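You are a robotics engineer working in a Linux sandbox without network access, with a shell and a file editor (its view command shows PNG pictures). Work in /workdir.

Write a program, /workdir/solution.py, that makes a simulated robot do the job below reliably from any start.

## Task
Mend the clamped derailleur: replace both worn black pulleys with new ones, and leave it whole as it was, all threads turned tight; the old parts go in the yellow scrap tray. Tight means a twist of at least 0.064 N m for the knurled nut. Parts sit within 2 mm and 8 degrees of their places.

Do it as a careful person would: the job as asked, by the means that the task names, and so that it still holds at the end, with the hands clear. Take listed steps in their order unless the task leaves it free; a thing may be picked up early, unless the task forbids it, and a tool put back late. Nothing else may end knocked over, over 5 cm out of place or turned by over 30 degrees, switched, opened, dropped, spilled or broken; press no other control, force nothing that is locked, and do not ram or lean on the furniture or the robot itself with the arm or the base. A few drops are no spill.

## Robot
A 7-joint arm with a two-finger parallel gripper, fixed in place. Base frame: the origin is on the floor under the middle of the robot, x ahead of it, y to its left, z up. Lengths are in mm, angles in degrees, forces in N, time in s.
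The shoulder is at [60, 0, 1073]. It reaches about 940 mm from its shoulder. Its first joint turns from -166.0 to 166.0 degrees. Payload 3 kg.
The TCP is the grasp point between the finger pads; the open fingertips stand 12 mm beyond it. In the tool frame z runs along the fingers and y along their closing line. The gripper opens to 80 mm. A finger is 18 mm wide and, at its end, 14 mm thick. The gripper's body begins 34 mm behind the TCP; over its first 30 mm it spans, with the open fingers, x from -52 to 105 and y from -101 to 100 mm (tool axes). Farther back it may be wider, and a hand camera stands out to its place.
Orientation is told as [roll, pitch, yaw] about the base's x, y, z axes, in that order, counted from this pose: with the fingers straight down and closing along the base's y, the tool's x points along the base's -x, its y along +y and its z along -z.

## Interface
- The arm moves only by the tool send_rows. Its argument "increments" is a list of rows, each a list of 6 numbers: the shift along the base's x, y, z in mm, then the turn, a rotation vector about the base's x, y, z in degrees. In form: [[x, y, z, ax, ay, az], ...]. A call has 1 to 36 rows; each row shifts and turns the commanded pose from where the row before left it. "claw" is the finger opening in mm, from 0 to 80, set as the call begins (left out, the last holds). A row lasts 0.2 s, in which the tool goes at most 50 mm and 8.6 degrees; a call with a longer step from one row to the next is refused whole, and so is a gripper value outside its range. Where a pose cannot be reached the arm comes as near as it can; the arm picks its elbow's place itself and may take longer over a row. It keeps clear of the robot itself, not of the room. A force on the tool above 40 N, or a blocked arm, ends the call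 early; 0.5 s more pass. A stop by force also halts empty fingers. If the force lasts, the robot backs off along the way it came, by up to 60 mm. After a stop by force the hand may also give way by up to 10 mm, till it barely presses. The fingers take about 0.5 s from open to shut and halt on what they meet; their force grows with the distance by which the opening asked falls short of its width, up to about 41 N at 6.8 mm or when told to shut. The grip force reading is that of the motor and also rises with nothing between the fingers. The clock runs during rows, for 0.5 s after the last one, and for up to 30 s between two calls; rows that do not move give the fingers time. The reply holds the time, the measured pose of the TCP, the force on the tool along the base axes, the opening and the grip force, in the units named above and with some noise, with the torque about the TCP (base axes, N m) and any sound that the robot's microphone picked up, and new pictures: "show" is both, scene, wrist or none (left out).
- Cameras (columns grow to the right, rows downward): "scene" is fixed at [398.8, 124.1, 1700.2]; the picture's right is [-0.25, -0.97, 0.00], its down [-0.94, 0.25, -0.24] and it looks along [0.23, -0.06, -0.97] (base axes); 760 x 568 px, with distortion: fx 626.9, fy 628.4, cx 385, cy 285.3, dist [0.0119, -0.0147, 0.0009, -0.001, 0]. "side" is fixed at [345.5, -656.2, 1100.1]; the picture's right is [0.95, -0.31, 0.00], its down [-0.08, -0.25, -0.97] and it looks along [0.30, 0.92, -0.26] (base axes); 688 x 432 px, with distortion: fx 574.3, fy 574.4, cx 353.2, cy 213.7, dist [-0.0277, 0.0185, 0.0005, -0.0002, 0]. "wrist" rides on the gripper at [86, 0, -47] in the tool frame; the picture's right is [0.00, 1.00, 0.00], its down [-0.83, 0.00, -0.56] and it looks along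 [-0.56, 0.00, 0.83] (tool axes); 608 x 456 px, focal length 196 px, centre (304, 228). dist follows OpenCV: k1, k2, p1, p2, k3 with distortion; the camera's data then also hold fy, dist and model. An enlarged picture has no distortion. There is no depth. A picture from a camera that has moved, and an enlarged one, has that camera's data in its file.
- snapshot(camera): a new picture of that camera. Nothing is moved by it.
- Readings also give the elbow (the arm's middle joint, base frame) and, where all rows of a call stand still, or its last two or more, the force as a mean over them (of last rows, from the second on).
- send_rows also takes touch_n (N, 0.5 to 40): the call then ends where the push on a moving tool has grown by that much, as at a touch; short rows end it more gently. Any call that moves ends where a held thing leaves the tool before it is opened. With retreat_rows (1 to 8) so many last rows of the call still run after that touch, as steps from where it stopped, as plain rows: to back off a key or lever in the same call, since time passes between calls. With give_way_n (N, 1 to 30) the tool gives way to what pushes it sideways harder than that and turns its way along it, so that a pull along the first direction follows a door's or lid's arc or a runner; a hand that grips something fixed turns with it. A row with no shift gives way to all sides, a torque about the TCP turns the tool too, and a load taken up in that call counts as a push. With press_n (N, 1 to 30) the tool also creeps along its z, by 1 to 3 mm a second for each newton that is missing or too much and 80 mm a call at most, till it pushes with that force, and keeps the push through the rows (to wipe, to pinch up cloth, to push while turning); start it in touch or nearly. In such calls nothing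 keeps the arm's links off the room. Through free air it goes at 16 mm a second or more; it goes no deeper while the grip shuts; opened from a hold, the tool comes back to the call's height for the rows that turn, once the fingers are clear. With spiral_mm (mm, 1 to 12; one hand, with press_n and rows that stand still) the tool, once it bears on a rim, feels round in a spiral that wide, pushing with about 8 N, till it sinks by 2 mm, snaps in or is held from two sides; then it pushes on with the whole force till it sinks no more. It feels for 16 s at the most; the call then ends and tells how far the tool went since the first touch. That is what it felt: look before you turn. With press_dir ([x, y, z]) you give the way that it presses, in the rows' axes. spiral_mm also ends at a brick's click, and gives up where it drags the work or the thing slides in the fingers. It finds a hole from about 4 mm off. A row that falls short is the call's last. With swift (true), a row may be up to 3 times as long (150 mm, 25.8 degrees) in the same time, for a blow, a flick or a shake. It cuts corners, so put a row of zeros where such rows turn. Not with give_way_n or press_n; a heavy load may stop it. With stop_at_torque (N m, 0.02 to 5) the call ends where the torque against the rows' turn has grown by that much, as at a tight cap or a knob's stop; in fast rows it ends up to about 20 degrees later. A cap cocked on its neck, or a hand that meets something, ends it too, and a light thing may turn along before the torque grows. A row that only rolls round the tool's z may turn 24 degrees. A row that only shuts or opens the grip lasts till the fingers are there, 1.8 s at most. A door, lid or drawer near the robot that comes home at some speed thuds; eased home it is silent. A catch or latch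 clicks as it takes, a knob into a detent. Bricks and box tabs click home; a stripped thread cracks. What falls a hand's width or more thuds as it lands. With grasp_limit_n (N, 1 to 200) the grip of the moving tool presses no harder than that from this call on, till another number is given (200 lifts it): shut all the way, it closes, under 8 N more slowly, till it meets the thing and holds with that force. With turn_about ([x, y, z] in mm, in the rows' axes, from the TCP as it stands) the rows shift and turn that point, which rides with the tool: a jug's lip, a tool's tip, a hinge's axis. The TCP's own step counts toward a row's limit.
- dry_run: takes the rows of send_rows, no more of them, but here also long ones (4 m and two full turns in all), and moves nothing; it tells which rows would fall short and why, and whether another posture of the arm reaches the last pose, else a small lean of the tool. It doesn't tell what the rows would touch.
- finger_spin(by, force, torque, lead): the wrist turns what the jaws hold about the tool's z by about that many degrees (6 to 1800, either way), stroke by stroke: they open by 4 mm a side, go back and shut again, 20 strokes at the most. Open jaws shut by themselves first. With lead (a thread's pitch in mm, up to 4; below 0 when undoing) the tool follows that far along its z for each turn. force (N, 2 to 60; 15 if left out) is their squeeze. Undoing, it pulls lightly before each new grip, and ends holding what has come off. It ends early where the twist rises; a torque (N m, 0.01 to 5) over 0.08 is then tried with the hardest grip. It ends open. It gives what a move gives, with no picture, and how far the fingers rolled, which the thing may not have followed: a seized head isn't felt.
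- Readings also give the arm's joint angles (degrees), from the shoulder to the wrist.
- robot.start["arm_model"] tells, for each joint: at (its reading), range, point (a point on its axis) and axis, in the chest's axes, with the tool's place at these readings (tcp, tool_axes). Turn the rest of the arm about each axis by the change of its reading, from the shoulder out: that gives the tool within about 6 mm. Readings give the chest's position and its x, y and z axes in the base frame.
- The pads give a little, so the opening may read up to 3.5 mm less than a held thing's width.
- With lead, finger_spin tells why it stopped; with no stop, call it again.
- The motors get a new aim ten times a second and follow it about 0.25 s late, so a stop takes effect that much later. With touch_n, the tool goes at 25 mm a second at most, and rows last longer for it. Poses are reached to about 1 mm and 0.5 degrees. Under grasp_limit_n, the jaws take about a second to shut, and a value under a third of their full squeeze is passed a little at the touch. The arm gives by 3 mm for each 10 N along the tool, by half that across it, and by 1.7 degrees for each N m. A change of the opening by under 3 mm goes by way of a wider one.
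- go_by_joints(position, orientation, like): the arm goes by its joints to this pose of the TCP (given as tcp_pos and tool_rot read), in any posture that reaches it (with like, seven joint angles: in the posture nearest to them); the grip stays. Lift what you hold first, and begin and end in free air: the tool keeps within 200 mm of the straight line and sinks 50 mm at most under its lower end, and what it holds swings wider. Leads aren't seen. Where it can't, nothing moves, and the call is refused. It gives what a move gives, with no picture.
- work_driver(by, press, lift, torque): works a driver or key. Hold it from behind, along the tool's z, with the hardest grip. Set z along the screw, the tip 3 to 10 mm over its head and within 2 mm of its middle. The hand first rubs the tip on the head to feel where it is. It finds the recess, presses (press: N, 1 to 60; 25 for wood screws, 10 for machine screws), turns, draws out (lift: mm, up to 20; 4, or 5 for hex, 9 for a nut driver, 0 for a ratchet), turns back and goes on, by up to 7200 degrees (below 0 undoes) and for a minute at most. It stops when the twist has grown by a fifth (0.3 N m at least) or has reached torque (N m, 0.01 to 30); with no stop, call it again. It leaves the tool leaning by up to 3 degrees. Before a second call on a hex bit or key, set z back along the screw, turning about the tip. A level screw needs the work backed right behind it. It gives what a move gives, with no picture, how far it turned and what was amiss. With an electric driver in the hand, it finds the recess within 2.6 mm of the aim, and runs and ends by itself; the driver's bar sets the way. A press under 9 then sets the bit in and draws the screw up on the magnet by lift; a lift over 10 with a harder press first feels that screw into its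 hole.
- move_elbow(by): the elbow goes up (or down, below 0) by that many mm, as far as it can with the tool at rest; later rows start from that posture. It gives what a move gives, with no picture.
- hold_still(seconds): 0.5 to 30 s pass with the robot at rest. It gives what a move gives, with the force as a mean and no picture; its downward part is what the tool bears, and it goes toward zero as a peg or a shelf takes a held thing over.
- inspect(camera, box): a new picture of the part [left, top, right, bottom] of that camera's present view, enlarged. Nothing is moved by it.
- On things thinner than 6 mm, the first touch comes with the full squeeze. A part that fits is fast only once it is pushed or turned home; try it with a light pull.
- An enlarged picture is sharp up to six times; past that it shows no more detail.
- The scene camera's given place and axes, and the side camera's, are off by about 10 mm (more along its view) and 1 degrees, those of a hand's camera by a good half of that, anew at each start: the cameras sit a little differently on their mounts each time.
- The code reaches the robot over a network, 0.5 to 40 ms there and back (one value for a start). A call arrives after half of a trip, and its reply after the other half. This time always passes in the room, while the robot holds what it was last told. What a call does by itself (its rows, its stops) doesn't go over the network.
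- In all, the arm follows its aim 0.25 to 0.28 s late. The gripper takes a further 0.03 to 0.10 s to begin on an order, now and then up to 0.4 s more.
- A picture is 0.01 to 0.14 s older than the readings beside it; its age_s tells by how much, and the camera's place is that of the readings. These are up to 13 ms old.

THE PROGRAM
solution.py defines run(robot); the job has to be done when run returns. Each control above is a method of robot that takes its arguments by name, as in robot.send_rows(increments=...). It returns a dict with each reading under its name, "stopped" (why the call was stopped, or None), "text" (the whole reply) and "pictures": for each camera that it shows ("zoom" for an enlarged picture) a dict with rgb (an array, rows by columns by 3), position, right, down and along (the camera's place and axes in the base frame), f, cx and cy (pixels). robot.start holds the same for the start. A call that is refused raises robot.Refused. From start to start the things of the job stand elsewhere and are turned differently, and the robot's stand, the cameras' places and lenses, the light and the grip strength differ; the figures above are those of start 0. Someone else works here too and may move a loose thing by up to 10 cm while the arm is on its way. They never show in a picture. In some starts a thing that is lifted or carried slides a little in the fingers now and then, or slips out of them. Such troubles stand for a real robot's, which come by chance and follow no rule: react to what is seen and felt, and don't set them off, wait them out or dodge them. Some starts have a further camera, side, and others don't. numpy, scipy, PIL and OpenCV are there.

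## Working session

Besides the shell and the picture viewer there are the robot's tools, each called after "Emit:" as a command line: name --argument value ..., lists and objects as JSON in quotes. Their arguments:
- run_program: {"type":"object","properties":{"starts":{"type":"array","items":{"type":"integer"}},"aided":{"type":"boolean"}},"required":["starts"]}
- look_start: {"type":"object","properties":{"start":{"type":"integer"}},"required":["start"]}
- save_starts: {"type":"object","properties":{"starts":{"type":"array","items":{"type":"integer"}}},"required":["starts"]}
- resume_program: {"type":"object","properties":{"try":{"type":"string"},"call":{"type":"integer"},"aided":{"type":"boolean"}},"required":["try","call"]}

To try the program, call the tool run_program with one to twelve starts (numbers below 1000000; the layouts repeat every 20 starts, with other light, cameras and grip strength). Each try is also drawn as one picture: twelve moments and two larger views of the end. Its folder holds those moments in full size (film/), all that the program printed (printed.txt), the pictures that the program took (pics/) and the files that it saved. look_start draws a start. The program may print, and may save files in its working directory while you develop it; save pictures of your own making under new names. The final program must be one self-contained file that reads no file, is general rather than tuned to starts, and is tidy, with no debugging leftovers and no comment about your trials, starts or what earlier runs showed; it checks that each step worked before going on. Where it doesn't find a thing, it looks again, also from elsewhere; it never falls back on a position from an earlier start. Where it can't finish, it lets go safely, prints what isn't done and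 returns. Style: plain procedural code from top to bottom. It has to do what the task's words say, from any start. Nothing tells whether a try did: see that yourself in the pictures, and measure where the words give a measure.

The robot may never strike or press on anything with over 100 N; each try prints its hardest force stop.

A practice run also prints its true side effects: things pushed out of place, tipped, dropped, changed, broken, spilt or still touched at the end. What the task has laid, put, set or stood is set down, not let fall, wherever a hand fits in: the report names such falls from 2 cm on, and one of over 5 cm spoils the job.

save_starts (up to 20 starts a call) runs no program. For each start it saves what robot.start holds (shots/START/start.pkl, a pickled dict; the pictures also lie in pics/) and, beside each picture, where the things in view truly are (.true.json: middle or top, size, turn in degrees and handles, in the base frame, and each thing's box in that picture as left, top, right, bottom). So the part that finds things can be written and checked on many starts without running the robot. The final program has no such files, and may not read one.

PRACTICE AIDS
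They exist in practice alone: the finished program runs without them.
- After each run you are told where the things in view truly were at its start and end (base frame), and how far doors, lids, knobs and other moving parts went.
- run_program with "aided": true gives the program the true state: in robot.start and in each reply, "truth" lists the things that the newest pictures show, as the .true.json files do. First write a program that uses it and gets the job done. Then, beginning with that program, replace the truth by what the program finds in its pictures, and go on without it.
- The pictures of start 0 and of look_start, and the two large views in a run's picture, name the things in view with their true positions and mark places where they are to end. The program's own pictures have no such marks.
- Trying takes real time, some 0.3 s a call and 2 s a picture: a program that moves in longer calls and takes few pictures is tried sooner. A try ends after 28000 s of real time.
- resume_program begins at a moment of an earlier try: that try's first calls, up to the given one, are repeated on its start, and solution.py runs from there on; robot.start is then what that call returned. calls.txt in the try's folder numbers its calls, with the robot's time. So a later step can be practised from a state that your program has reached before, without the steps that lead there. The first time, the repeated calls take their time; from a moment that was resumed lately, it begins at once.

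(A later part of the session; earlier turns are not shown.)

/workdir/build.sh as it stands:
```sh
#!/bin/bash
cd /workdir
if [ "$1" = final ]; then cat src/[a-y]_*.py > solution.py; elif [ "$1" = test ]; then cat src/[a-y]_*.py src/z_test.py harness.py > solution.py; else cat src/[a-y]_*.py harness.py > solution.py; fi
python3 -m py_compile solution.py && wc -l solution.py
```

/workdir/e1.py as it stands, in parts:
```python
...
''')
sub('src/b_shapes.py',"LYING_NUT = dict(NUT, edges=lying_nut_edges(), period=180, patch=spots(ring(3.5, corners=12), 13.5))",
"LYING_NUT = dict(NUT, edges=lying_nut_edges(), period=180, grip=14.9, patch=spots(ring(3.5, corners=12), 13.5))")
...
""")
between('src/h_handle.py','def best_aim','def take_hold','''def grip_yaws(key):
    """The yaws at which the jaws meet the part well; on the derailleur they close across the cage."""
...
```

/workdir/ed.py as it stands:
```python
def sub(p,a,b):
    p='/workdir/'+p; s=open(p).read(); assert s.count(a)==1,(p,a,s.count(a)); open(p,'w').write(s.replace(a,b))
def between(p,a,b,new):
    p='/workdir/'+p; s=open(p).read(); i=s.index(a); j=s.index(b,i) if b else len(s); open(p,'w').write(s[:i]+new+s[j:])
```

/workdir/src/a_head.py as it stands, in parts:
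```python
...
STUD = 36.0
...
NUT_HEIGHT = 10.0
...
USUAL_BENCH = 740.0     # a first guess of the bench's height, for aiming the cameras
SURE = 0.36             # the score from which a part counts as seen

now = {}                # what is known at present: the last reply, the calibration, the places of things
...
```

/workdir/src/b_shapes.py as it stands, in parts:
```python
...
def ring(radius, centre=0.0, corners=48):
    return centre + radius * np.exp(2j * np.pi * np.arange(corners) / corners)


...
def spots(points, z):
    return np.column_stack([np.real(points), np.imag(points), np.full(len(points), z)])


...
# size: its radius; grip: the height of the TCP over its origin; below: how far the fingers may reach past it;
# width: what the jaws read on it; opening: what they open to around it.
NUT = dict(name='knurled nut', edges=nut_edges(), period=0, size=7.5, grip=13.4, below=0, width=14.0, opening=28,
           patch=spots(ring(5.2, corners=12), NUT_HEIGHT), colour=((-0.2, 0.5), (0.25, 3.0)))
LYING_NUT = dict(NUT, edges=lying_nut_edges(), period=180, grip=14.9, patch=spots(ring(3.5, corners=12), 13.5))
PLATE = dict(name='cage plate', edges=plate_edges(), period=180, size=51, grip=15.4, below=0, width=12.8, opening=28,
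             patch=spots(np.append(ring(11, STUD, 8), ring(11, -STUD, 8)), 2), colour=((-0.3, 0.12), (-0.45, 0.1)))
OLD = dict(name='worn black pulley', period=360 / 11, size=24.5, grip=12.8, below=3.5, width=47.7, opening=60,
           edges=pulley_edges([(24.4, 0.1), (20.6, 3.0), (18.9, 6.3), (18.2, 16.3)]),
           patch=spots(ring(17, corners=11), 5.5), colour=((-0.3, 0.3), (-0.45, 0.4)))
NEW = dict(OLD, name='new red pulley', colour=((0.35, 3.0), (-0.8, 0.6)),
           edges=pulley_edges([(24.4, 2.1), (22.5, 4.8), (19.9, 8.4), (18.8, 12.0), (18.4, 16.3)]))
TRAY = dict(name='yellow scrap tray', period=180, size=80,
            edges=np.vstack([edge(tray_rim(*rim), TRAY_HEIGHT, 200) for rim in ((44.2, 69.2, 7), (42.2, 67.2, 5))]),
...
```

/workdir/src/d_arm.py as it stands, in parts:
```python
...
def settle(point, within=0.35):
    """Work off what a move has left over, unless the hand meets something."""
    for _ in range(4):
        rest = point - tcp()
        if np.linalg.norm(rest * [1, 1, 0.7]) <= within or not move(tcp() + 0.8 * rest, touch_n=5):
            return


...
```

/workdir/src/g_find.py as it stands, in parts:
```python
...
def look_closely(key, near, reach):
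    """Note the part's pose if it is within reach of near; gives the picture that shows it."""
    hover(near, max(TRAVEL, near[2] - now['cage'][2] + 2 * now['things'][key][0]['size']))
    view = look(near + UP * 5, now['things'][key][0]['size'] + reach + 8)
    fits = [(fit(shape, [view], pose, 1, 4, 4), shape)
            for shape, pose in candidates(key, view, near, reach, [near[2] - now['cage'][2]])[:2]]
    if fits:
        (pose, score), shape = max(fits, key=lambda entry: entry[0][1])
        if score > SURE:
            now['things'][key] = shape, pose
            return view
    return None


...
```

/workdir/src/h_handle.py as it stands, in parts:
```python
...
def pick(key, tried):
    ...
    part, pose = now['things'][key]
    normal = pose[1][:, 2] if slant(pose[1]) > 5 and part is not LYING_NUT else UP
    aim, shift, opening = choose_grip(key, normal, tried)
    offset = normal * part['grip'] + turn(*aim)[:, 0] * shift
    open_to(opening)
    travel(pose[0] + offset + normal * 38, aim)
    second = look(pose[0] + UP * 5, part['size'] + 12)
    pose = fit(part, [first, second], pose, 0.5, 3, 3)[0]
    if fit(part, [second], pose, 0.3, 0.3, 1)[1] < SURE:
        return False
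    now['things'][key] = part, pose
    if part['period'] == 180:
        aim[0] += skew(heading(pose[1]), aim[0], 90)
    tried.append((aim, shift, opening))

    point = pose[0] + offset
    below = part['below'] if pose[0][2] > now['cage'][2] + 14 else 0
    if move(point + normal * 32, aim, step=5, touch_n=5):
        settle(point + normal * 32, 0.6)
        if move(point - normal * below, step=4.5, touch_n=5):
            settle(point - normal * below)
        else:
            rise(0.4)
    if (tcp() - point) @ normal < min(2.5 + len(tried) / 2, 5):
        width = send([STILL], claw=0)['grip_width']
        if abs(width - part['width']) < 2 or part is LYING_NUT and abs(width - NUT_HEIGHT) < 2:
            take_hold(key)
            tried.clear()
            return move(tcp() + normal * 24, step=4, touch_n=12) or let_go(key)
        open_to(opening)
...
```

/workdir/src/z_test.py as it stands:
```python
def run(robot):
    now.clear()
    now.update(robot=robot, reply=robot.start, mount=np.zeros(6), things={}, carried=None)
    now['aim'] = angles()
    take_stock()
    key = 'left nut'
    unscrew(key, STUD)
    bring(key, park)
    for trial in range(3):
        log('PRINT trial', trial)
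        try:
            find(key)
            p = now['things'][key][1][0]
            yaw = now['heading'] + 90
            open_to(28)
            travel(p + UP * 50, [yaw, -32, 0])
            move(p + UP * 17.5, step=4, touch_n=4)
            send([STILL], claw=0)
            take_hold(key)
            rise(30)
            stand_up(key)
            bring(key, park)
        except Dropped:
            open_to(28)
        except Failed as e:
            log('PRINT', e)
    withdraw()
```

Emit:
run_program --starts '[4,3]' --aided true

```text
start 4: the program ran to its end; ended at 471 s after 347 calls; force stops 0; side effects: none; picture: runs/020_start4/film.png
truly, at the start (base frame, mm): cage plate middle [504.0, -370.0, 795.0], turned -135.0 degrees; new red pulley middle [386.0, -401.0, 762.0], turned -138.0 degrees; new red pulley middle [329.0, -452.0, 762.0], turned -138.0 degrees; knurled nut middle [530.0, -344.0, 798.0], turned -135.0 degrees; knurled nut middle [479.0, -395.0, 798.0], turned -135.0 degrees; worn black pulley middle [530.0, -344.0, 787.0], turned -135.0 degrees; worn black pulley middle [479.0, -395.0, 787.0], turned -135.0 degrees; yellow scrap tray top [642.0, -289.0, 744.0], turned -135.0 degrees
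truly, at the end (base frame, mm): cage plate middle [504.0, -370.0, 795.0], turned -135.0 degrees; new red pulley middle [386.0, -401.0, 762.0], turned -138.0 degrees; new red pulley middle [329.0, -452.0, 762.0], turned -138.0 degrees; knurled nut middle [399.0, -264.0, 745.0], turned 100.0 degrees; knurled nut middle [479.0, -395.0, 798.0], turned -135.0 degrees; worn black pulley middle [530.0, -344.0, 787.0], turned -135.0 degrees; worn black pulley middle [479.0, -395.0, 787.0], turned -135.0 degrees; yellow scrap tray top [642.0, -289.0, 744.0], turned -135.0 degrees; peg board middle [391.0, -463.0, 751.0], turned -138.0 degrees; yellow scrap tray middle [642.0, -289.0, 753.0], turned -135.0 degrees; shiny fourteen-tooth sprocket middle [260.0, -529.0, 777.0], turned -135.0 degrees; shiny eighteen-tooth sprocket middle [294.0, -563.0, 785.0], turned -135.0 degrees; shiny twenty-five-tooth sprocket middle [328.0, -597.0, 799.0], turned -135.0 degrees; slotted block middle [327.0, -596.0, 751.0], turned -135.0 degrees; shiny twenty-two-tooth sprocket middle [362.0, -631.0, 793.0], turned -135.0 degrees; shiny thirty-two-tooth sprocket middle [397.0, -666.0, 813.0], turned -135.0 degrees

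start 3: the program ran to its end; ended at 492 s after 354 calls; force stops 0; side effects: none; picture: runs/020_start3/film.png
truly, at the start (base frame, mm): cage plate middle [668.0, 195.0, 795.0], turned -90.0 degrees; new red pulley middle [554.0, 92.0, 762.0], turned -95.0 degrees; new red pulley middle [548.0, 16.0, 762.0], turned -95.0 degrees; knurled nut middle [668.0, 231.0, 798.0], turned -90.0 degrees; knurled nut middle [668.0, 159.0, 798.0], turned -90.0 degrees; worn black pulley middle [668.0, 231.0, 787.0], turned -90.0 degrees; worn black pulley middle [668.0, 159.0, 787.0], turned -90.0 degrees; yellow scrap tray top [708.0, 350.0, 744.0], turned -90.0 degrees; yellow scrap tray middle [708.0, 350.0, 753.0], turned -90.0 degrees; peg board middle [601.0, 50.0, 751.0], turned -95.0 degrees
truly, at the end (base frame, mm): cage plate middle [668.0, 195.0, 795.0], turned -90.0 degrees; new red pulley middle [555.0, 92.0, 762.0], turned -95.0 degrees; new red pulley middle [548.0, 16.0, 762.0], turned -95.0 degrees; knurled nut middle [517.0, 190.0, 745.0], turned 119.0 degrees; knurled nut middle [668.0, 159.0, 798.0], turned -90.0 degrees; worn black pulley middle [668.0, 231.0, 787.0], turned -90.0 degrees; worn black pulley middle [668.0, 159.0, 787.0], turned -90.0 degrees; yellow scrap tray top [708.0, 350.0, 744.0], turned -90.0 degrees; peg board middle [601.0, 50.0, 751.0], turned -95.0 degrees; yellow scrap tray middle [708.0, 350.0, 753.0], turned -90.0 degrees; shiny fourteen-tooth sprocket middle [608.0, -90.0, 777.0], turned -90.0 degrees; shiny eighteen-tooth sprocket middle [656.0, -90.0, 785.0], turned -90.0 degrees; shiny twenty-five-tooth sprocket middle [705.0, -90.0, 799.0], turned -90.0 degrees; slotted block middle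 [703.0, -90.0, 751.0], turned -90.0 degrees; shiny twenty-two-tooth sprocket middle [752.0, -90.0, 793.0], turned -90.0 degrees; shiny thirty-two-tooth sprocket middle [801.0, -90.0, 813.0], turned -90.0 degrees
```

```bash
cd /workdir && python3 ev.py 020; for s in 4 3; do grep -E "choose_grip|PRINT|fit kn.* 2 |free_spot|swing" runs/020_start$s/log.txt | sed -E 's/ F .* j2 / j2 /' | cut -c1-150; done
```

```text
020_start3 cpu 63.49
   #114 PRINT trial 0
   #122 move (517.0,192.2,758.9) y89.6 F[0, 0, 0] w27.7 stopped in row 8: touch
   #132 stand_up/move (515.7,191.4,755.0) y90.4 F[-1, 0, 1] w13.6 stopped in row 8: touch
   #161 bring/stand_up/move (516.6,192.2,755.1) y90.1 F[0, 0, 0] w13.9 stopped in row 8: touch
   #196 PRINT trial 1
   #204 move (518.1,190.6,758.7) y89.6 F[0, 0, 0] w27.9 stopped in row 8: touch
   #211 stand_up/move (516.7,191.5,755.2) y90.4 F[0, 0, 0] w13.4 stopped in row 9: touch
   #239 bring/stand_up/move (516.9,192.0,755.2) y90.0 F[0, 1, 1] w13.7 stopped in row 9: touch
   #276 PRINT trial 2
   #284 move (517.6,189.4,758.8) y89.6 F[0, 1, 1] w27.9 stopped in row 9: touch
   #291 stand_up/move (516.9,192.4,755.2) y90.0 F[0, 0, 2] w13.6 stopped in row 8: touch
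   #316 bring/stand_up/move (517.5,193.2,755.3) y90.4 F[0, 0, 1] w13.8 stopped in row 8: touch
020_start4 cpu 66.9
   #114 PRINT trial 0
   #129 stand_up/move (384.5,-280.5,755.3) y45.1 F[1, 0, 1] w13.4 stopped in row 8: touch
   #155 bring/stand_up/move (384.9,-282.1,755.0) y45.2 F[0, 1, 1] w13.8 stopped in row 9: touch
   #192 PRINT trial 1
   #207 stand_up/move (382.5,-280.0,755.3) y45.1 F[0, 0, 1] w13.6 stopped in row 8: touch
   #233 bring/stand_up/move (383.4,-281.0,755.1) y45.0 F[0, 0, 0] w13.6 stopped in row 8: touch
   #250 pick/settle/move (381.9,-282.6,752.3) y40.3 F[-1, 1, 0] w27.9 stopped in row 1: touch
   #266 PRINT trial 2
   #281 stand_up/move (383.6,-281.1,755.2) y44.8 F[0, 1, 0] w13.7 stopped in row 8: touch
   #310 bring/stand_up/move (382.4,-282.0,754.9) y44.9 F[0, 0, 1] w13.7 stopped in row 8: touch
    free_spot [400.89, -263.6, 739.9] [44.8, 0.0, 0.0]
PRINT trial 0
    free_spot [382.89, -281.6, 739.9] [44.8, 42.0, 0.0]
    choose_grip [44.97, -12.0, -0.0] 0 28
    fit knurled nut 2 [375.76, -286.33, 741.25] yaw 45.16 slant 6.45 score 0.38 TRUE [377.0, -286.0, 748.0] yaw 136.0 tilt 90
    free_spot [382.89, -281.6, 739.9] [44.8, 42.0, 0.0]
    choose_grip [36.59, 0.0, -0.0] 0 28
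    fit knurled nut 2 [383.38, -283.97, 740.16] yaw -4.38 slant 1.05 score 0.47 TRUE [384.0, -284.0, 745.0] yaw 81.0 tilt 180
    free_spot [400.89, -263.6, 739.9] [44.8, 0.0, 0.0]
PRINT trial 1
    free_spot [382.89, -281.6, 739.9] [44.8, 42.0, 0.0]
    choose_grip [43.94, -12.0, -0.0] 0 28
    fit knurled nut 2 [375.24, -288.84, 740.41] yaw 43.98 slant 2.61 score 0.36 TRUE [376.0, -289.0, 748.0] yaw 134.0 tilt 90
    free_spot [382.89, -281.6, 739.9] [44.8, 42.0, 0.0]
    choose_grip [40.51, 0.0, -0.0] 0 28
    fit knurled nut 2 [381.82, -282.15, 739.44] yaw -0.31 slant 0.55 score 0.54 TRUE [382.0, -282.0, 745.0] yaw 170.0 tilt 0
    free_spot [400.89, -263.6, 739.9] [44.8, 0.0, 0.0]
PRINT trial 2
    free_spot [382.89, -281.6, 739.9] [44.8, 42.0, 0.0]
    choose_grip [44.01, -12.0, -0.0] 0 28
    fit knurled nut 2 [376.69, -286.97, 740.57] yaw 44.54 slant 1.78 score 0.35 TRUE [377.0, -286.0, 748.0] yaw 135.0 tilt 90
    free_spot [382.89, -281.6, 739.9] [44.8, 42.0, 0.0]
    choose_grip [46.16, 0.0, -0.0] 0 28
    fit knurled nut 2 [381.11, -283.34, 739.48] yaw -2.39 slant 0.62 score 0.49 TRUE [381.0, -283.0, 745.0] yaw 102.0 tilt 180
    free_spot [400.89, -263.6, 739.9] [44.8, 0.0, 0.0]
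    free_spot [516.79, 192.22, 740.01] [90.01, 0.0, 0.0]
PRINT trial 0
    free_spot [516.79, 192.22, 740.01] [90.01, 42.0, 0.0]
#126 travel/mind_elbow/swing_elbow 185.2 518.0 192.0 834.0 r -0.2 -32.2 90.3 j2 32/-159 |
#127 travel/mind_elbow/swing_elbow 186.3 518.1 191.7 833.8 r -0.2 -32.0 90.3 j2 27/-128 |
#128 travel/mind_elbow/swing_elbow 187.4 518.0 191.4 833.4 r -0.3 -31.8 90.3 j2 22/-83 |
    choose_grip [-89.53, -12.0, -0.0] 0 28
    fit knurled nut 2 [514.68, 180.74, 739.92] yaw 90.86 slant 9.06 score 0.48 TRUE [516.0, 181.0, 748.0] yaw -179.0 tilt 90
    free_spot [516.79, 192.22, 740.01] [90.01, 42.0, 0.0]
    choose_grip [72.44, 0.0, -0.0] 0 28
    fit knurled nut 2 [516.63, 189.12, 739.85] yaw 2.8 slant 0.81 score 0.57 TRUE [517.0, 189.0, 745.0] yaw 57.0 tilt 0
    free_spot [516.79, 192.22, 740.01] [90.01, 0.0, 0.0]
PRINT trial 1
    free_spot [516.79, 192.22, 740.01] [90.01, 42.0, 0.0]
    choose_grip [-90.94, -12.0, -0.0] 0 28
    fit knurled nut 2 [516.36, 180.79, 740.16] yaw 89.39 slant 8.25 score 0.46 TRUE [517.0, 181.0, 748.0] yaw -1.0 tilt 90
    free_spot [516.79, 192.22, 740.01] [90.01, 42.0, 0.0]
    choose_grip [72.73, 0.0, -0.0] 0 28
    fit knurled nut 2 [516.68, 189.83, 739.68] yaw 7.2 slant 0.5 score 0.55 TRUE [517.0, 190.0, 745.0] yaw -98.0 tilt 0
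    free_spot [516.79, 192.22, 740.01] [90.01, 0.0, 0.0]
PRINT trial 2
    free_spot [516.79, 192.22, 740.01] [90.01, 42.0, 0.0]
    choose_grip [-89.37, -12.0, -0.0] 0 28
    fit knurled nut 2 [517.29, 182.42, 739.93] yaw 90.53 slant 0.33 score 0.44 TRUE [517.0, 182.0, 748.0] yaw 0.0 tilt 90
    free_spot [516.79, 192.22, 740.01] [90.01, 42.0, 0.0]
    choose_grip [71.66, 0.0, -0.0] 0 28
    fit knurled nut 2 [517.74, 190.98, 739.81] yaw 1.42 slant 1.12 score 0.57 TRUE [518.0, 191.0, 745.0] yaw 100.0 tilt 0
    free_spot [516.79, 192.22, 740.01] [90.01, 0.0, 0.0]
```

```bash
cd /workdir && python3 - <<'E'
from ed import *
sub('src/a_head.py',"SURE = 0.36             # the score from which a part counts as seen\n","")
sub('src/b_shapes.py',"# width: what the jaws read on it; opening: what they open to around it.","# width: what the jaws read on it; opening: what they open to around it; sure: the score from which it counts as seen.")
sub('src/b_shapes.py',"           patch=spots(ring(5.2, corners=12), NUT_HEIGHT), colour=((-0.2, 0.5), (0.25, 3.0)))","           sure=0.36, patch=spots(ring(5.2, corners=12), NUT_HEIGHT), colour=((-0.2, 0.5), (0.25, 3.0)))")
sub('src/b_shapes.py',"period=180, grip=14.9, patch","period=180, grip=14.9, sure=0.29,\n                 patch")
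sub('src/b_shapes.py',"             patch=spots(np.append(ring(11, STUD, 8), ring(11, -STUD, 8)), 2), colour=((-0.3, 0.12), (-0.45, 0.1)))","             sure=0.36, patch=spots(np.append(ring(11, STUD, 8), ring(11, -STUD, 8)), 2),\n             colour=((-0.3, 0.12), (-0.45, 0.1)))")
sub('src/b_shapes.py',"           patch=spots(ring(17, corners=11), 5.5), colour","           sure=0.36, patch=spots(ring(17, corners=11), 5.5), colour")
sub('src/b_shapes.py',"period=180, size=80,","period=180, size=80, sure=0.36,")
sub('src/g_find.py',"if score > SURE:","if score > shape['sure']:")
sub('src/h_handle.py',"[1] < SURE:","[1] < part['sure']:")
E
./build.sh
```

```text
1212 solution.py
```

Emit:
run_program --starts '[20,21,22,23,24,26,27,28]' --aided true

```text
start 20: the program ran to its end; ended at 840 s after 594 calls; force stops 0; side effects: none; picture: runs/021_start20/film.png
truly, at the start (base frame, mm): cage plate middle [668.0, 95.0, 795.0], turned -90.0 degrees; new red pulley middle [536.0, -18.0, 762.0], turned -89.0 degrees; new red pulley middle [537.0, -94.0, 762.0], turned -89.0 degrees; knurled nut middle [668.0, 131.0, 798.0], turned -90.0 degrees; knurled nut middle [668.0, 59.0, 798.0], turned -90.0 degrees; worn black pulley middle [668.0, 131.0, 787.0], turned -90.0 degrees; worn black pulley middle [668.0, 59.0, 787.0], turned -90.0 degrees; yellow scrap tray top [639.0, 225.0, 747.0], turned -5.0 degrees; peg board middle [586.0, -55.0, 751.0], turned -89.0 degrees; shiny fourteen-tooth sprocket middle [608.0, -190.0, 777.0], turned -90.0 degrees; shiny eighteen-tooth sprocket middle [656.0, -190.0, 785.0], turned -90.0 degrees; shiny twenty-five-tooth sprocket middle [705.0, -190.0, 799.0], turned -90.0 degrees; slotted block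 middle [703.0, -190.0, 751.0], turned -90.0 degrees; shiny twenty-two-tooth sprocket middle [753.0, -190.0, 793.0], turned -90.0 degrees; yellow scrap tray middle [639.0, 226.0, 756.0], turned -5.0 degrees; sprocket spacer middle [607.0, -312.0, 767.0], turned -90.0 degrees
truly, at the end (base frame, mm): cage plate middle [668.0, 95.0, 795.0], turned -90.0 degrees; new red pulley middle [668.0, 131.0, 787.0], turned -131.0 degrees; new red pulley middle [668.0, 60.0, 787.0], turned -1.0 degrees; knurled nut middle [668.0, 131.0, 798.0], turned 8.0 degrees; knurled nut middle [668.0, 59.0, 798.0], turned 7.0 degrees; worn black pulley middle [636.0, 196.0, 752.0], turned 131.0 degrees; worn black pulley middle [638.0, 237.0, 752.0], turned -49.0 degrees; yellow scrap tray top [638.0, 224.0, 747.0], turned -4.0 degrees; yellow scrap tray middle [638.0, 224.0, 756.0], turned -4.0 degrees; peg board middle [586.0, -55.0, 751.0], turned -89.0 degrees; leaflet middle [946.0, 48.0, 873.0], turned -91.0 degrees; shiny eighteen-tooth sprocket middle [656.0, -190.0, 785.0], turned -90.0 degrees; shiny twenty-five-tooth sprocket middle [705.0, -190.0, 799.0], turned -90.0 degrees; shiny fourteen-tooth sprocket middle [608.0, -190.0, 777.0], turned -90.0 degrees; shiny twenty-two-tooth sprocket middle [753.0, -190.0, 793.0], turned -90.0 degrees; slotted block middle [703.0, -190.0, 751.0], turned -90.0 degrees
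Done: new pulleys fitted, both nuts tight, worn pulleys in the tray.

start 21: the program ran to its end; ended at 805 s after 568 calls; force stops 1, the hardest at 40 N; side effects: none; picture: runs/021_start21/film.png
truly, at the start (base frame, mm): cage plate middle [618.0, 195.0, 795.0], turned -90.0 degrees; new red pulley middle [544.0, 93.0, 762.0], turned -91.0 degrees; new red pulley middle [543.0, 17.0, 762.0], turned -91.0 degrees; knurled nut middle [618.0, 231.0, 798.0], turned -90.0 degrees; knurled nut middle [618.0, 159.0, 798.0], turned -90.0 degrees; worn black pulley middle [618.0, 231.0, 787.0], turned -90.0 degrees; worn black pulley middle [618.0, 159.0, 787.0], turned -90.0 degrees; yellow scrap tray top [658.0, 350.0, 744.0], turned -90.0 degrees; shiny fourteen-tooth sprocket middle [558.0, -90.0, 777.0], turned -90.0 degrees; shiny eighteen-tooth sprocket middle [606.0, -90.0, 785.0], turned -90.0 degrees; peg board middle [594.0, 54.0, 751.0], turned -91.0 degrees; shiny twenty-five-tooth sprocket middle [655.0, -90.0, 799.0], turned -90.0 degrees; slotted block middle [653.0, -90.0, 751.0], turned -90.0 degrees; sprocket spacer middle [557.0, -212.0, 767.0], turned -90.0 degrees; shiny twenty-two-tooth sprocket middle [702.0, -90.0, 793.0], turned -90.0 degrees
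truly, at the end (base frame, mm): cage plate middle [618.0, 195.0, 795.0], turned -90.0 degrees; new red pulley middle [618.0, 231.0, 787.0], turned -65.0 degrees; new red pulley middle [618.0, 160.0, 787.0], turned -131.0 degrees; knurled nut middle [618.0, 231.0, 798.0], turned 7.0 degrees; knurled nut middle [618.0, 159.0, 798.0], turned 7.0 degrees; worn black pulley middle [684.0, 341.0, 748.0], turned -90.0 degrees; worn black pulley middle [642.0, 342.0, 749.0], turned -97.0 degrees; yellow scrap tray top [661.0, 350.0, 744.0], turned -90.0 degrees; yellow scrap tray middle [661.0, 350.0, 753.0], turned -90.0 degrees; peg board middle [594.0, 54.0, 751.0], turned -91.0 degrees; leaflet middle [912.0, 171.0, 873.0], turned -92.0 degrees; shiny twenty-five-tooth sprocket middle [655.0, -90.0, 799.0], turned -90.0 degrees; shiny eighteen-tooth sprocket middle [606.0, -90.0, 785.0], turned -90.0 degrees; shiny twenty-two-tooth sprocket middle [702.0, -90.0, 793.0], turned -90.0 degrees; shiny fourteen-tooth sprocket middle [558.0, -90.0, 777.0], turned -90.0 degrees; shiny thirty-two-tooth sprocket middle [751.0, -90.0, 813.0], turned -90.0 degrees
Done: new pulleys fitted, both nuts tight, worn pulleys in the tray.

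start 22: the program ran to its end; ended at 821 s after 589 calls; force stops 0; side effects: none; picture: runs/021_start22/film.png
truly, at the start (base frame, mm): cage plate middle [618.0, 145.0, 795.0], turned -90.0 degrees; new red pulley middle [557.0, 38.0, 762.0], turned -89.0 degrees; new red pulley middle [557.0, -37.0, 762.0], turned -89.0 degrees; knurled nut middle [618.0, 181.0, 798.0], turned -90.0 degrees; knurled nut middle [618.0, 109.0, 798.0], turned -90.0 degrees; worn black pulley middle [618.0, 181.0, 787.0], turned -90.0 degrees; worn black pulley middle [618.0, 109.0, 787.0], turned -90.0 degrees; yellow scrap tray top [523.0, 165.0, 747.0], turned 126.0 degrees; yellow scrap tray middle [522.0, 165.0, 756.0], turned 126.0 degrees; peg board middle [607.0, 1.0, 751.0], turned -89.0 degrees; shiny fourteen-tooth sprocket middle [558.0, -140.0, 777.0], turned -90.0 degrees
truly, at the end (base frame, mm): cage plate middle [618.0, 145.0, 795.0], turned -90.0 degrees; new red pulley middle [618.0, 181.0, 787.0], turned -49.0 degrees; new red pulley middle [618.0, 109.0, 787.0], turned -131.0 degrees; knurled nut middle [618.0, 181.0, 798.0], turned -37.0 degrees; knurled nut middle [618.0, 109.0, 798.0], turned 11.0 degrees; worn black pulley middle [499.0, 147.0, 750.0], turned 171.0 degrees; worn black pulley middle [530.0, 184.0, 752.0], turned -54.0 degrees; yellow scrap tray top [523.0, 166.0, 747.0], turned 126.0 degrees; yellow scrap tray middle [522.0, 166.0, 756.0], turned 126.0 degrees; peg board middle [607.0, 1.0, 751.0], turned -89.0 degrees; shiny fourteen-tooth sprocket middle [558.0, -140.0, 777.0], turned -90.0 degrees; shiny eighteen-tooth sprocket middle [606.0, -140.0, 785.0], turned -90.0 degrees; shiny twenty-five-tooth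 sprocket middle [655.0, -140.0, 799.0], turned -90.0 degrees; slotted block middle [653.0, -140.0, 751.0], turned -90.0 degrees; shiny twenty-two-tooth sprocket middle [702.0, -140.0, 793.0], turned -90.0 degrees; leaflet middle [922.0, 91.0, 873.0], turned -90.0 degrees
Done: new pulleys fitted, both nuts tight, worn pulleys in the tray.

start 23: the program ran to its end; ended at 822 s after 604 calls; force stops 0; side effects: none; picture: runs/021_start23/film.png
truly, at the start (base frame, mm): cage plate middle [668.0, 195.0, 795.0], turned -90.0 degrees; new red pulley middle [554.0, 91.0, 762.0], turned -95.0 degrees; new red pulley middle [548.0, 16.0, 762.0], turned -95.0 degrees; knurled nut middle [668.0, 231.0, 798.0], turned -90.0 degrees; knurled nut middle [668.0, 159.0, 798.0], turned -90.0 degrees; worn black pulley middle [668.0, 231.0, 787.0], turned -90.0 degrees; worn black pulley middle [668.0, 159.0, 787.0], turned -90.0 degrees; yellow scrap tray top [708.0, 350.0, 744.0], turned -90.0 degrees; peg board middle [601.0, 49.0, 751.0], turned -95.0 degrees; shiny fourteen-tooth sprocket middle [608.0, -90.0, 777.0], turned -90.0 degrees; shiny eighteen-tooth sprocket middle [656.0, -90.0, 785.0], turned -90.0 degrees
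truly, at the end (base frame, mm): cage plate middle [668.0, 195.0, 795.0], turned -90.0 degrees; new red pulley middle [668.0, 231.0, 787.0], turned -81.0 degrees; new red pulley middle [668.0, 159.0, 787.0], turned -98.0 degrees; knurled nut middle [668.0, 231.0, 798.0], turned 8.0 degrees; knurled nut middle [668.0, 159.0, 798.0], turned 14.0 degrees; worn black pulley middle [733.0, 341.0, 748.0], turned -89.0 degrees; worn black pulley middle [693.0, 340.0, 749.0], turned -89.0 degrees; yellow scrap tray top [711.0, 350.0, 744.0], turned -90.0 degrees; yellow scrap tray middle [711.0, 350.0, 753.0], turned -90.0 degrees; peg board middle [601.0, 49.0, 751.0], turned -95.0 degrees; leaflet middle [974.0, 112.0, 873.0], turned -91.0 degrees; shiny twenty-five-tooth sprocket middle [705.0, -90.0, 799.0], turned -90.0 degrees; shiny eighteen-tooth sprocket middle [656.0, -90.0, 785.0], turned -90.0 degrees; shiny twenty-two-tooth sprocket middle [752.0, -90.0, 793.0], turned -90.0 degrees; shiny fourteen-tooth sprocket middle [608.0, -90.0, 777.0], turned -90.0 degrees; shiny thirty-two-tooth sprocket middle [801.0, -90.0, 813.0], turned -90.0 degrees
The cage plate slipped out of the fingers; looking for it.
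Done: new pulleys fitted, both nuts tight, worn pulleys in the tray.

start 24: the program ran to its end; ended at 849 s after 597 calls; force stops 0; side effects: none; picture: runs/021_start24/film.png
truly, at the start (base frame, mm): cage plate middle [504.0, -370.0, 795.0], turned -135.0 degrees; new red pulley middle [386.0, -401.0, 762.0], turned -138.0 degrees; new red pulley middle [329.0, -452.0, 762.0], turned -138.0 degrees; knurled nut middle [530.0, -344.0, 798.0], turned -135.0 degrees; knurled nut middle [479.0, -395.0, 798.0], turned -135.0 degrees; worn black pulley middle [530.0, -344.0, 787.0], turned -135.0 degrees; worn black pulley middle [479.0, -395.0, 787.0], turned -135.0 degrees; yellow scrap tray top [642.0, -289.0, 744.0], turned -135.0 degrees; yellow scrap tray middle [642.0, -289.0, 753.0], turned -135.0 degrees
truly, at the end (base frame, mm): cage plate middle [504.0, -370.0, 795.0], turned -135.0 degrees; new red pulley middle [529.0, -344.0, 787.0], turned -110.0 degrees; new red pulley middle [479.0, -395.0, 787.0], turned 168.0 degrees; knurled nut middle [530.0, -344.0, 798.0], turned -26.0 degrees; knurled nut middle [479.0, -395.0, 798.0], turned 59.0 degrees; worn black pulley middle [657.0, -315.0, 748.0], turned -135.0 degrees; worn black pulley middle [629.0, -289.0, 749.0], turned -135.0 degrees; yellow scrap tray top [646.0, -292.0, 744.0], turned -135.0 degrees; yellow scrap tray middle [646.0, -292.0, 753.0], turned -135.0 degrees; leaflet middle [707.0, -583.0, 873.0], turned -136.0 degrees; peg board middle [391.0, -463.0, 751.0], turned -138.0 degrees; shiny twenty-five-tooth sprocket middle [328.0, -597.0, 799.0], turned -135.0 degrees; shiny eighteen-tooth sprocket middle [294.0, -563.0, 785.0], turned -135.0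 degrees; shiny twenty-two-tooth sprocket middle [362.0, -631.0, 793.0], turned -135.0 degrees; shiny thirty-two-tooth sprocket middle [397.0, -666.0, 813.0], turned -135.0 degrees; shiny fourteen-tooth sprocket middle [260.0, -529.0, 777.0], turned -135.0 degrees
The knurled nut slipped out of the fingers; looking for it.
Done: new pulleys fitted, both nuts tight, worn pulleys in the tray.

start 26: the program ran to its end; ended at 822 s after 587 calls; force stops 0; side effects: none; picture: runs/021_start26/film.png
truly, at the start (base frame, mm): cage plate middle [668.0, 195.0, 795.0], turned -90.0 degrees; new red pulley middle [591.0, 103.0, 762.0], turned -100.0 degrees; new red pulley middle [577.0, 28.0, 762.0], turned -100.0 degrees; knurled nut middle [668.0, 231.0, 798.0], turned -90.0 degrees; knurled nut middle [668.0, 159.0, 798.0], turned -90.0 degrees; worn black pulley middle [668.0, 231.0, 787.0], turned -90.0 degrees; worn black pulley middle [668.0, 159.0, 787.0], turned -90.0 degrees; yellow scrap tray top [708.0, 350.0, 744.0], turned -90.0 degrees
truly, at the end (base frame, mm): cage plate middle [668.0, 195.0, 795.0], turned -90.0 degrees; new red pulley middle [668.0, 231.0, 787.0], turned -50.0 degrees; new red pulley middle [668.0, 159.0, 787.0], turned -164.0 degrees; knurled nut middle [668.0, 231.0, 798.0], turned 12.0 degrees; knurled nut middle [668.0, 159.0, 798.0], turned 8.0 degrees; worn black pulley middle [738.0, 340.0, 748.0], turned -139.0 degrees; worn black pulley middle [693.0, 346.0, 749.0], turned -91.0 degrees; yellow scrap tray top [713.0, 347.0, 744.0], turned -91.0 degrees; yellow scrap tray middle [713.0, 347.0, 753.0], turned -91.0 degrees; peg board middle [633.0, 57.0, 751.0], turned -100.0 degrees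; leaflet middle [956.0, 126.0, 873.0], turned -82.0 degrees; shiny twenty-five-tooth sprocket middle [705.0, -90.0, 799.0], turned -90.0 degrees; shiny eighteen-tooth sprocket middle [656.0, -90.0, 785.0], turned -90.0 degrees; shiny twenty-two-tooth sprocket middle [752.0, -90.0, 793.0], turned -90.0 degrees; shiny fourteen-tooth sprocket middle [608.0, -90.0, 777.0], turned -90.0 degrees; shiny thirty-two-tooth sprocket middle [801.0, -90.0, 813.0], turned -90.0 degrees
Done: new pulleys fitted, both nuts tight, worn pulleys in the tray.

start 27: the program ran to its end; ended at 806 s after 556 calls; force stops 0; side effects: none; picture: runs/021_start27/film.png
truly, at the start (base frame, mm): cage plate middle [618.0, 195.0, 795.0], turned -90.0 degrees; new red pulley middle [570.0, 84.0, 762.0], turned -94.0 degrees; new red pulley middle [564.0, 9.0, 762.0], turned -94.0 degrees; knurled nut middle [618.0, 231.0, 798.0], turned -90.0 degrees; knurled nut middle [618.0, 159.0, 798.0], turned -90.0 degrees; worn black pulley middle [618.0, 231.0, 787.0], turned -90.0 degrees; worn black pulley middle [618.0, 159.0, 787.0], turned -90.0 degrees; yellow scrap tray top [530.0, 242.0, 744.0], turned 8.0 degrees; yellow scrap tray middle [530.0, 242.0, 753.0], turned 8.0 degrees; peg board middle [617.0, 43.0, 751.0], turned -94.0 degrees; shiny fourteen-tooth sprocket middle [558.0, -90.0, 777.0], turned -90.0 degrees; shiny eighteen-tooth sprocket middle [606.0, -90.0, 785.0], turned -90.0 degrees; shiny twenty-five-tooth sprocket middle [655.0, -90.0, 799.0], turned -90.0 degrees; shiny twenty-two-tooth sprocket middle [702.0, -90.0, 793.0], turned -90.0 degrees; slotted block middle [653.0, -90.0, 751.0], turned -90.0 degrees; shiny thirty-two-tooth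 sprocket middle [751.0, -90.0, 813.0], turned -90.0 degrees
truly, at the end (base frame, mm): cage plate middle [618.0, 195.0, 795.0], turned -89.0 degrees; new red pulley middle [618.0, 231.0, 787.0], turned -102.0 degrees; new red pulley middle [618.0, 159.0, 787.0], turned -133.0 degrees; knurled nut middle [618.0, 231.0, 798.0], turned -9.0 degrees; knurled nut middle [618.0, 159.0, 798.0], turned 7.0 degrees; worn black pulley middle [527.0, 269.0, 748.0], turned 142.0 degrees; worn black pulley middle [532.0, 217.0, 748.0], turned -38.0 degrees; yellow scrap tray top [528.0, 241.0, 744.0], turned 7.0 degrees; yellow scrap tray middle [528.0, 241.0, 753.0], turned 7.0 degrees; peg board middle [617.0, 43.0, 751.0], turned -94.0 degrees; shiny fourteen-tooth sprocket middle [558.0, -90.0, 777.0], turned -90.0 degrees; shiny eighteen-tooth sprocket middle [606.0, -90.0, 785.0], turned -90.0 degrees; shiny twenty-five-tooth sprocket middle [655.0, -90.0, 799.0], turned -90.0 degrees; slotted block middle [653.0, -90.0, 751.0], turned -90.0 degrees; shiny twenty-two-tooth sprocket middle [702.0, -90.0, 793.0], turned -90.0 degrees; leaflet middle [917.0, 189.0, 873.0], turned -86.0 degrees
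Done: new pulleys fitted, both nuts tight, worn pulleys in the tray.

start 28: the program ran to its end; ended at 853 s after 600 calls; force stops 0; side effects: none; picture: runs/021_start28/film.png
truly, at the start (base frame, mm): cage plate middle [718.0, 195.0, 795.0], turned -90.0 degrees; new red pulley middle [620.0, 107.0, 762.0], turned -98.0 degrees; new red pulley middle [609.0, 31.0, 762.0], turned -98.0 degrees; knurled nut middle [718.0, 231.0, 798.0], turned -90.0 degrees; knurled nut middle [718.0, 159.0, 798.0], turned -90.0 degrees; worn black pulley middle [718.0, 231.0, 787.0], turned -90.0 degrees; worn black pulley middle [718.0, 159.0, 787.0], turned -90.0 degrees; yellow scrap tray top [755.0, 323.0, 747.0], turned 31.0 degrees; sprocket spacer middle [657.0, -212.0, 767.0], turned -90.0 degrees; shiny fourteen-tooth sprocket middle [658.0, -90.0, 777.0], turned -90.0 degrees; shiny eighteen-tooth sprocket middle [706.0, -90.0, 785.0], turned -90.0 degrees; lockring middle [653.0, -300.0, 747.0], turned -90.0 degrees; sprocket spacer middle [721.0, -212.0, 767.0], turned -90.0 degrees; shiny twenty-five-tooth sprocket middle [755.0, -90.0, 799.0], turned -90.0 degrees; axle end cap middle [653.0, -380.0, 750.0], turned -90.0 degrees
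truly, at the end (base frame, mm): cage plate middle [718.0, 195.0, 795.0], turned -90.0 degrees; new red pulley middle [718.0, 231.0, 787.0], turned -33.0 degrees; new red pulley middle [718.0, 159.0, 787.0], turned -99.0 degrees; knurled nut middle [718.0, 231.0, 798.0], turned 2.0 degrees; knurled nut middle [718.0, 159.0, 798.0], turned 11.0 degrees; worn black pulley middle [742.0, 346.0, 750.0], turned -96.0 degrees; worn black pulley middle [778.0, 310.0, 752.0], turned -153.0 degrees; yellow scrap tray top [759.0, 322.0, 747.0], turned 34.0 degrees; yellow scrap tray middle [759.0, 322.0, 756.0], turned 34.0 degrees; leaflet middle [1031.0, 195.0, 873.0], turned -90.0 degrees; peg board middle [663.0, 63.0, 751.0], turned -98.0 degrees; shiny twenty-five-tooth sprocket middle [755.0, -90.0, 799.0], turned -90.0 degrees; shiny thirty-two-tooth sprocket middle [851.0, -90.0, 813.0], turned -90.0 degrees; shiny twenty-two-tooth sprocket middle [802.0, -90.0, 793.0], turned -90.0 degrees; shiny eighteen-tooth sprocket middle [706.0, -90.0, 785.0], turned -90.0 degrees; slotted block middle [753.0, -90.0, 751.0], turned -90.0 degrees
Done: new pulleys fitted, both nuts tight, worn pulleys in the tray.
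```

```bash
cd /workdir; python3 ev.py 021 | cut -c1-170
```

```text
021_start20 cpu 59.1
   #318 bring/mount/slip_on (668.0,131.2,791.5) y-90.1 F[-1, 0, 2] w47.4 the tool went since the first touch: [-0.7, 0.3, -17.3] stopped in row
   #352 bring/mount/slip_on (668.2,59.4,791.8) y89.9 F[-1, 0, 2] w47.6 the tool went since the first touch: [-0.4, -0.1, -17.2] stopped in ro
021_start21 cpu 58.78
   #301 bring/mount/slip_on (618.2,231.0,792.7) y90.1 F[0, -1, 4] w47.9 the tool went since the first touch: [0.3, -0.9, 0.0] stopped in row 2
   #338 bring/mount/slip_on (618.0,160.3,793.4) y-90.2 F[0, 0, 5] w48.0 the tool went since the first touch: [-0.3, 0.7, 0.0] stopped in row 2
   #395 pick/settle/move (466.4,192.6,753.9) y-1.0 F[1, 0, 1] w27.8 stopped in row 1: the force on the tool passed its limit at 40 N (the 
021_start22 cpu 58.88
   #313 bring/mount/slip_on (617.7,181.3,791.6) y90.1 F[-1, 0, 3] w47.6 the tool went since the first touch: [-1.2, -0.6, -17.7] stopped in ro
   #506    measure_grip [0.36, -0.57, -13.72] [-2.79, -0.35, 0.97]
021_start23 cpu 60.64
   #374 slip_on/travel/move (516.8,191.2,831.5) y-90.1 F[1, -1, -2] w0.0 stopped in row 4: the held thing left the tool
   #374 PRINT The cage plate slipped out of the fingers; looking for it.
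   #389 bring/pick/move (494.4,187.6,762.4) y-67.8 F[0, 0, 0] w27.8 stopped in row 8: touch
   #395    measure_grip [0.02, 0.14, -17.31] [0.12, -0.5, -179.84]
021_start24 cpu 64.14
   #172 PRINT The knurled nut slipped out of the fingers; looking for it.
   #364 bring/mount/slip_on (478.9,-394.9,791.8) y-135.0 F[1, 0, 5] w47.0 the tool went since the first touch: [0.1, 1.0, -0.1] stopped in row 2
021_start26 cpu 58.66
021_start27 cpu 59.13
   #298 bring/mount/slip_on (617.3,231.1,791.3) y-89.7 F[0, 1, 5] w47.3 the tool went since the first touch: [-0.9, 0.3, -0.5]
021_start28 cpu 58.04
   #359 bring/mount/slip_on (718.5,158.7,791.9) y89.9 F[0, -1, 3] w47.4 the tool went since the first touch: [1.0, -1.1, -17.6] stopped in row
```

```bash
cd /workdir && sed -n '/^#388 /,/^#400 /p' runs/021_start21/log.txt | cut -c1-230; sed -n '/^#291 /,/^#304 /p' runs/021_start21/log.txt | cut -c1-200
```

```text
#388 pick/travel/move 520.4 467.0 192.9 831.8 r 0.1 0.1 -1.0 F -0.1 -0.2 0.3 Mz 0.03 w 27.8 g 0.0 j2 12/-12 | -0.39 0.6 0.09
#389 pick/travel/move 521.3 466.6 193.4 792.3 r -0.1 -0.3 -1.0 F 0.5 -0.8 -0.8 Mz 0.02 w 27.8 g 0.0 j2 19/-17 | -0.59 -0.2 -39.5
#390 bring/pick/look 522.0 466.3 193.3 792.4 r -0.1 -0.3 -1.0 F -0.01 0.05 -0.21 Mz 0.0 w 27.8 g 0.2 j2 19/-17 | 0.0 0.0 0.0
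#391 bring/pick/look PIC
    fit knurled nut 2 [467.18, 192.72, 739.65] yaw -1.05 slant 0.64 score 0.54 TRUE [467.0, 193.0, 745.0] yaw -129.0 tilt 0
    fit knurled nut 1 [467.11, 192.66, 739.73] yaw -1.52 slant 0.54 score 0.59 TRUE [467.0, 193.0, 745.0] yaw -129.0 tilt 0
#392 bring/pick/move 523.4 467.1 192.3 784.8 r 0.0 0.3 -1.0 F 0.0 -0.1 0.4 Mz -0.02 w 27.8 g 0.1 j2 20/-16 | 0.88 -0.58 -7.35
#393 bring/pick/move 525.5 466.7 193.6 753.4 r -0.1 -0.2 -1.0 F -0.6 -0.2 -0.1 Mz -0.02 w 27.8 g 0.0 j2 26/-17 | 0.08 0.42 -31.75
#394 pick/settle/move 526.3 467.5 192.5 753.4 r -0.1 -0.2 -1.0 F 0.8 -0.1 0.5 Mz 0.0 w 27.8 g 0.1 j2 26/-19 | 0.38 -0.7 -0.28
#395 pick/settle/move 527.6 466.4 192.6 753.9 r 0.0 0.2 -1.0 F 0.8 0.0 0.7 Mz -0.01 w 27.8 g 0.0 j2 26/-19 stopped in row 1: the force on the tool passed its limit at 40 N (the readings are from after the stop) | -0.26 0.18 -0.28
#396 bring/pick 528.6 466.5 192.6 752.2 r 0.0 0.3 -1.0 F -0.13 -0.04 0.32 Mz 0.01 w 14.2 g 34.1 j2 26/-17 | 0.0 0.0 0.0
#397 bring/pick/move 530.5 466.2 191.9 775.9 r 0.0 0.3 -1.0 F -0.1 0.7 0.3 Mz -0.04 w 14.2 g 34.5 j2 22/-19 | 0.0 0.0 24.0
#398 travel/rise/move 531.9 466.0 192.8 832.3 r 0.0 -0.2 -0.9 F 1.1 -0.1 0.5 Mz 0.01 w 14.2 g 34.2 j2 12/-13 | 0.0 0.0 56.19
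#399 slip_on/travel/move 536.0 619.0 229.6 832.1 r -0.1 0.0 134.5 F 0.1 0.5 0.7 Mz -0.02 w 14.2 g 33.9 j2 34/-79 | 152.47 37.82 -0.21
#400 slip_on/travel/move 536.7 619.3 230.5 829.0 r -0.1 0.1 135.6 F -0.5 0.3 0.6 Mz -0.01 w 14.2 g 34.0 j2 34/-78 | -0.53 1.02 -3.46
#291 bring/pick 400.2 544.4 93.2 768.0 r 0.2 0.4 64.2 F 0.1 -0.02 0.09 Mz 0.02 w 47.9 g 33.7 j2 28/-60 | 0.0 0.0 0.0
#292 bring/pick/move 402.1 544.7 93.6 791.6 r 0.3 -0.1 64.2 F -0.1 0.7 -0.2 Mz -0.03 w 47.9 g 33.8 j2 25/-57 | 0.0 0.0 24.0
#293 travel/rise/move 403.2 544.4 92.8 832.0 r -0.1 -0.2 64.2 F 0.0 0.2 -0.5 Mz 0.02 w 47.9 g 33.7 j2 18/-49 | 0.0 0.0 40.49
#294 slip_on/travel/move 405.3 619.5 231.6 832.0 r -0.1 0.0 89.7 F 0.1 1.1 -0.5 Mz -0.03 w 47.9 g 33.7 j2 34/-80 | 73.54 139.02 0.09
#295 slip_on/travel/move 406.0 617.1 231.8 826.3 r -0.2 -0.1 90.2 F -0.3 0.4 -0.1 Mz 0.03 w 47.9 g 34.0 j2 35/-81 | -1.56 0.22 -6.48
#296 slip_on/measure_grip/look 406.8 617.2 231.9 826.2 r -0.1 -0.1 90.2 F 0.32 -0.14 0.08 Mz -0.05 w 47.9 g 34.0 j2 35/-81 | 0.0 0.0 0.0
#297 slip_on/measure_grip/look PIC
    fit new red pulley 1 [617.22, 231.25, 816.55] yaw 49.31 slant 0.56 score 0.6 TRUE [617.0, 232.0, 820.0] yaw -65.0 tilt 1
    fit new red pulley 1 [617.21, 231.3, 816.52] yaw 49.33 slant 0.59 score 0.6 TRUE [617.0, 232.0, 820.0] yaw -65.0 tilt 1
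    measure_grip [-0.61, 0.0, -9.68] [0.39, -0.3, -40.87]
#298 mount/slip_on/move 408.0 617.8 232.0 817.1 r 0.0 0.3 89.8 F 0.1 -0.8 -0.1 Mz -0.01 w 47.9 g 34.3 j2 36/-82 | 0.75 -0.14 -8.42
#299 slip_on/settle/move 408.7 617.9 231.9 817.9 r 0.0 0.2 89.8 F 0.3 0.2 0.4 Mz 0.0 w 47.9 g 33.7 j2 36/-83 | 0.12 -0.2 0.54
#300 mount/slip_on/move 410.5 617.6 232.6 810.2 r -0.1 0.0 89.8 F -0.3 -0.6 1.1 Mz 0.02 w 47.9 g 34.2 j2 37/-81 stopped in row 6: touch | 0.05 -0.14 -27.12
#301 bring/mount/slip_on 417.4 618.2 231.0 792.7 r -0.2 -0.2 90.1 F 0.03 -1.47 4.26 Mz 0.02 w 47.9 g 33.7 j2 39/-83 the tool went since the first touch: [0.3, -0.9, 0.0] stopped in row 2: it sank and 
    slip_on left new -0.08
#302 mount/let_go/open_to 418.3 618.2 231.1 792.7 r -0.2 -0.2 90.1 F -0.01 0.16 -0.07 Mz -0.05 w 54.7 g 0.0 j2 39/-83 | 0.0 0.0 0.0
#303 let_go/rise/move 419.4 619.0 229.8 822.9 r -0.2 -0.2 90.1 F 0.2 -0.3 -0.4 Mz 0.01 w 54.7 g 0.0 j2 35/-80 | 0.0 0.0 30.0
#304 travel/rise/move 420.1 618.2 230.4 831.7 r 0.4 0.2 90.1 F 0.8 -0.2 0.3 Mz -0.03 w 54.7 g 0.1 j2 34/-79 | 0.0 0.0 9.19
```

```bash
cd /workdir && python3 - <<'E'
from ed import *
sub('src/h_handle.py',"            settle(point - normal * below)\n","            settle(point - normal * below, 0.6)\n")
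E
./build.sh
```

```text
1212 solution.py
```

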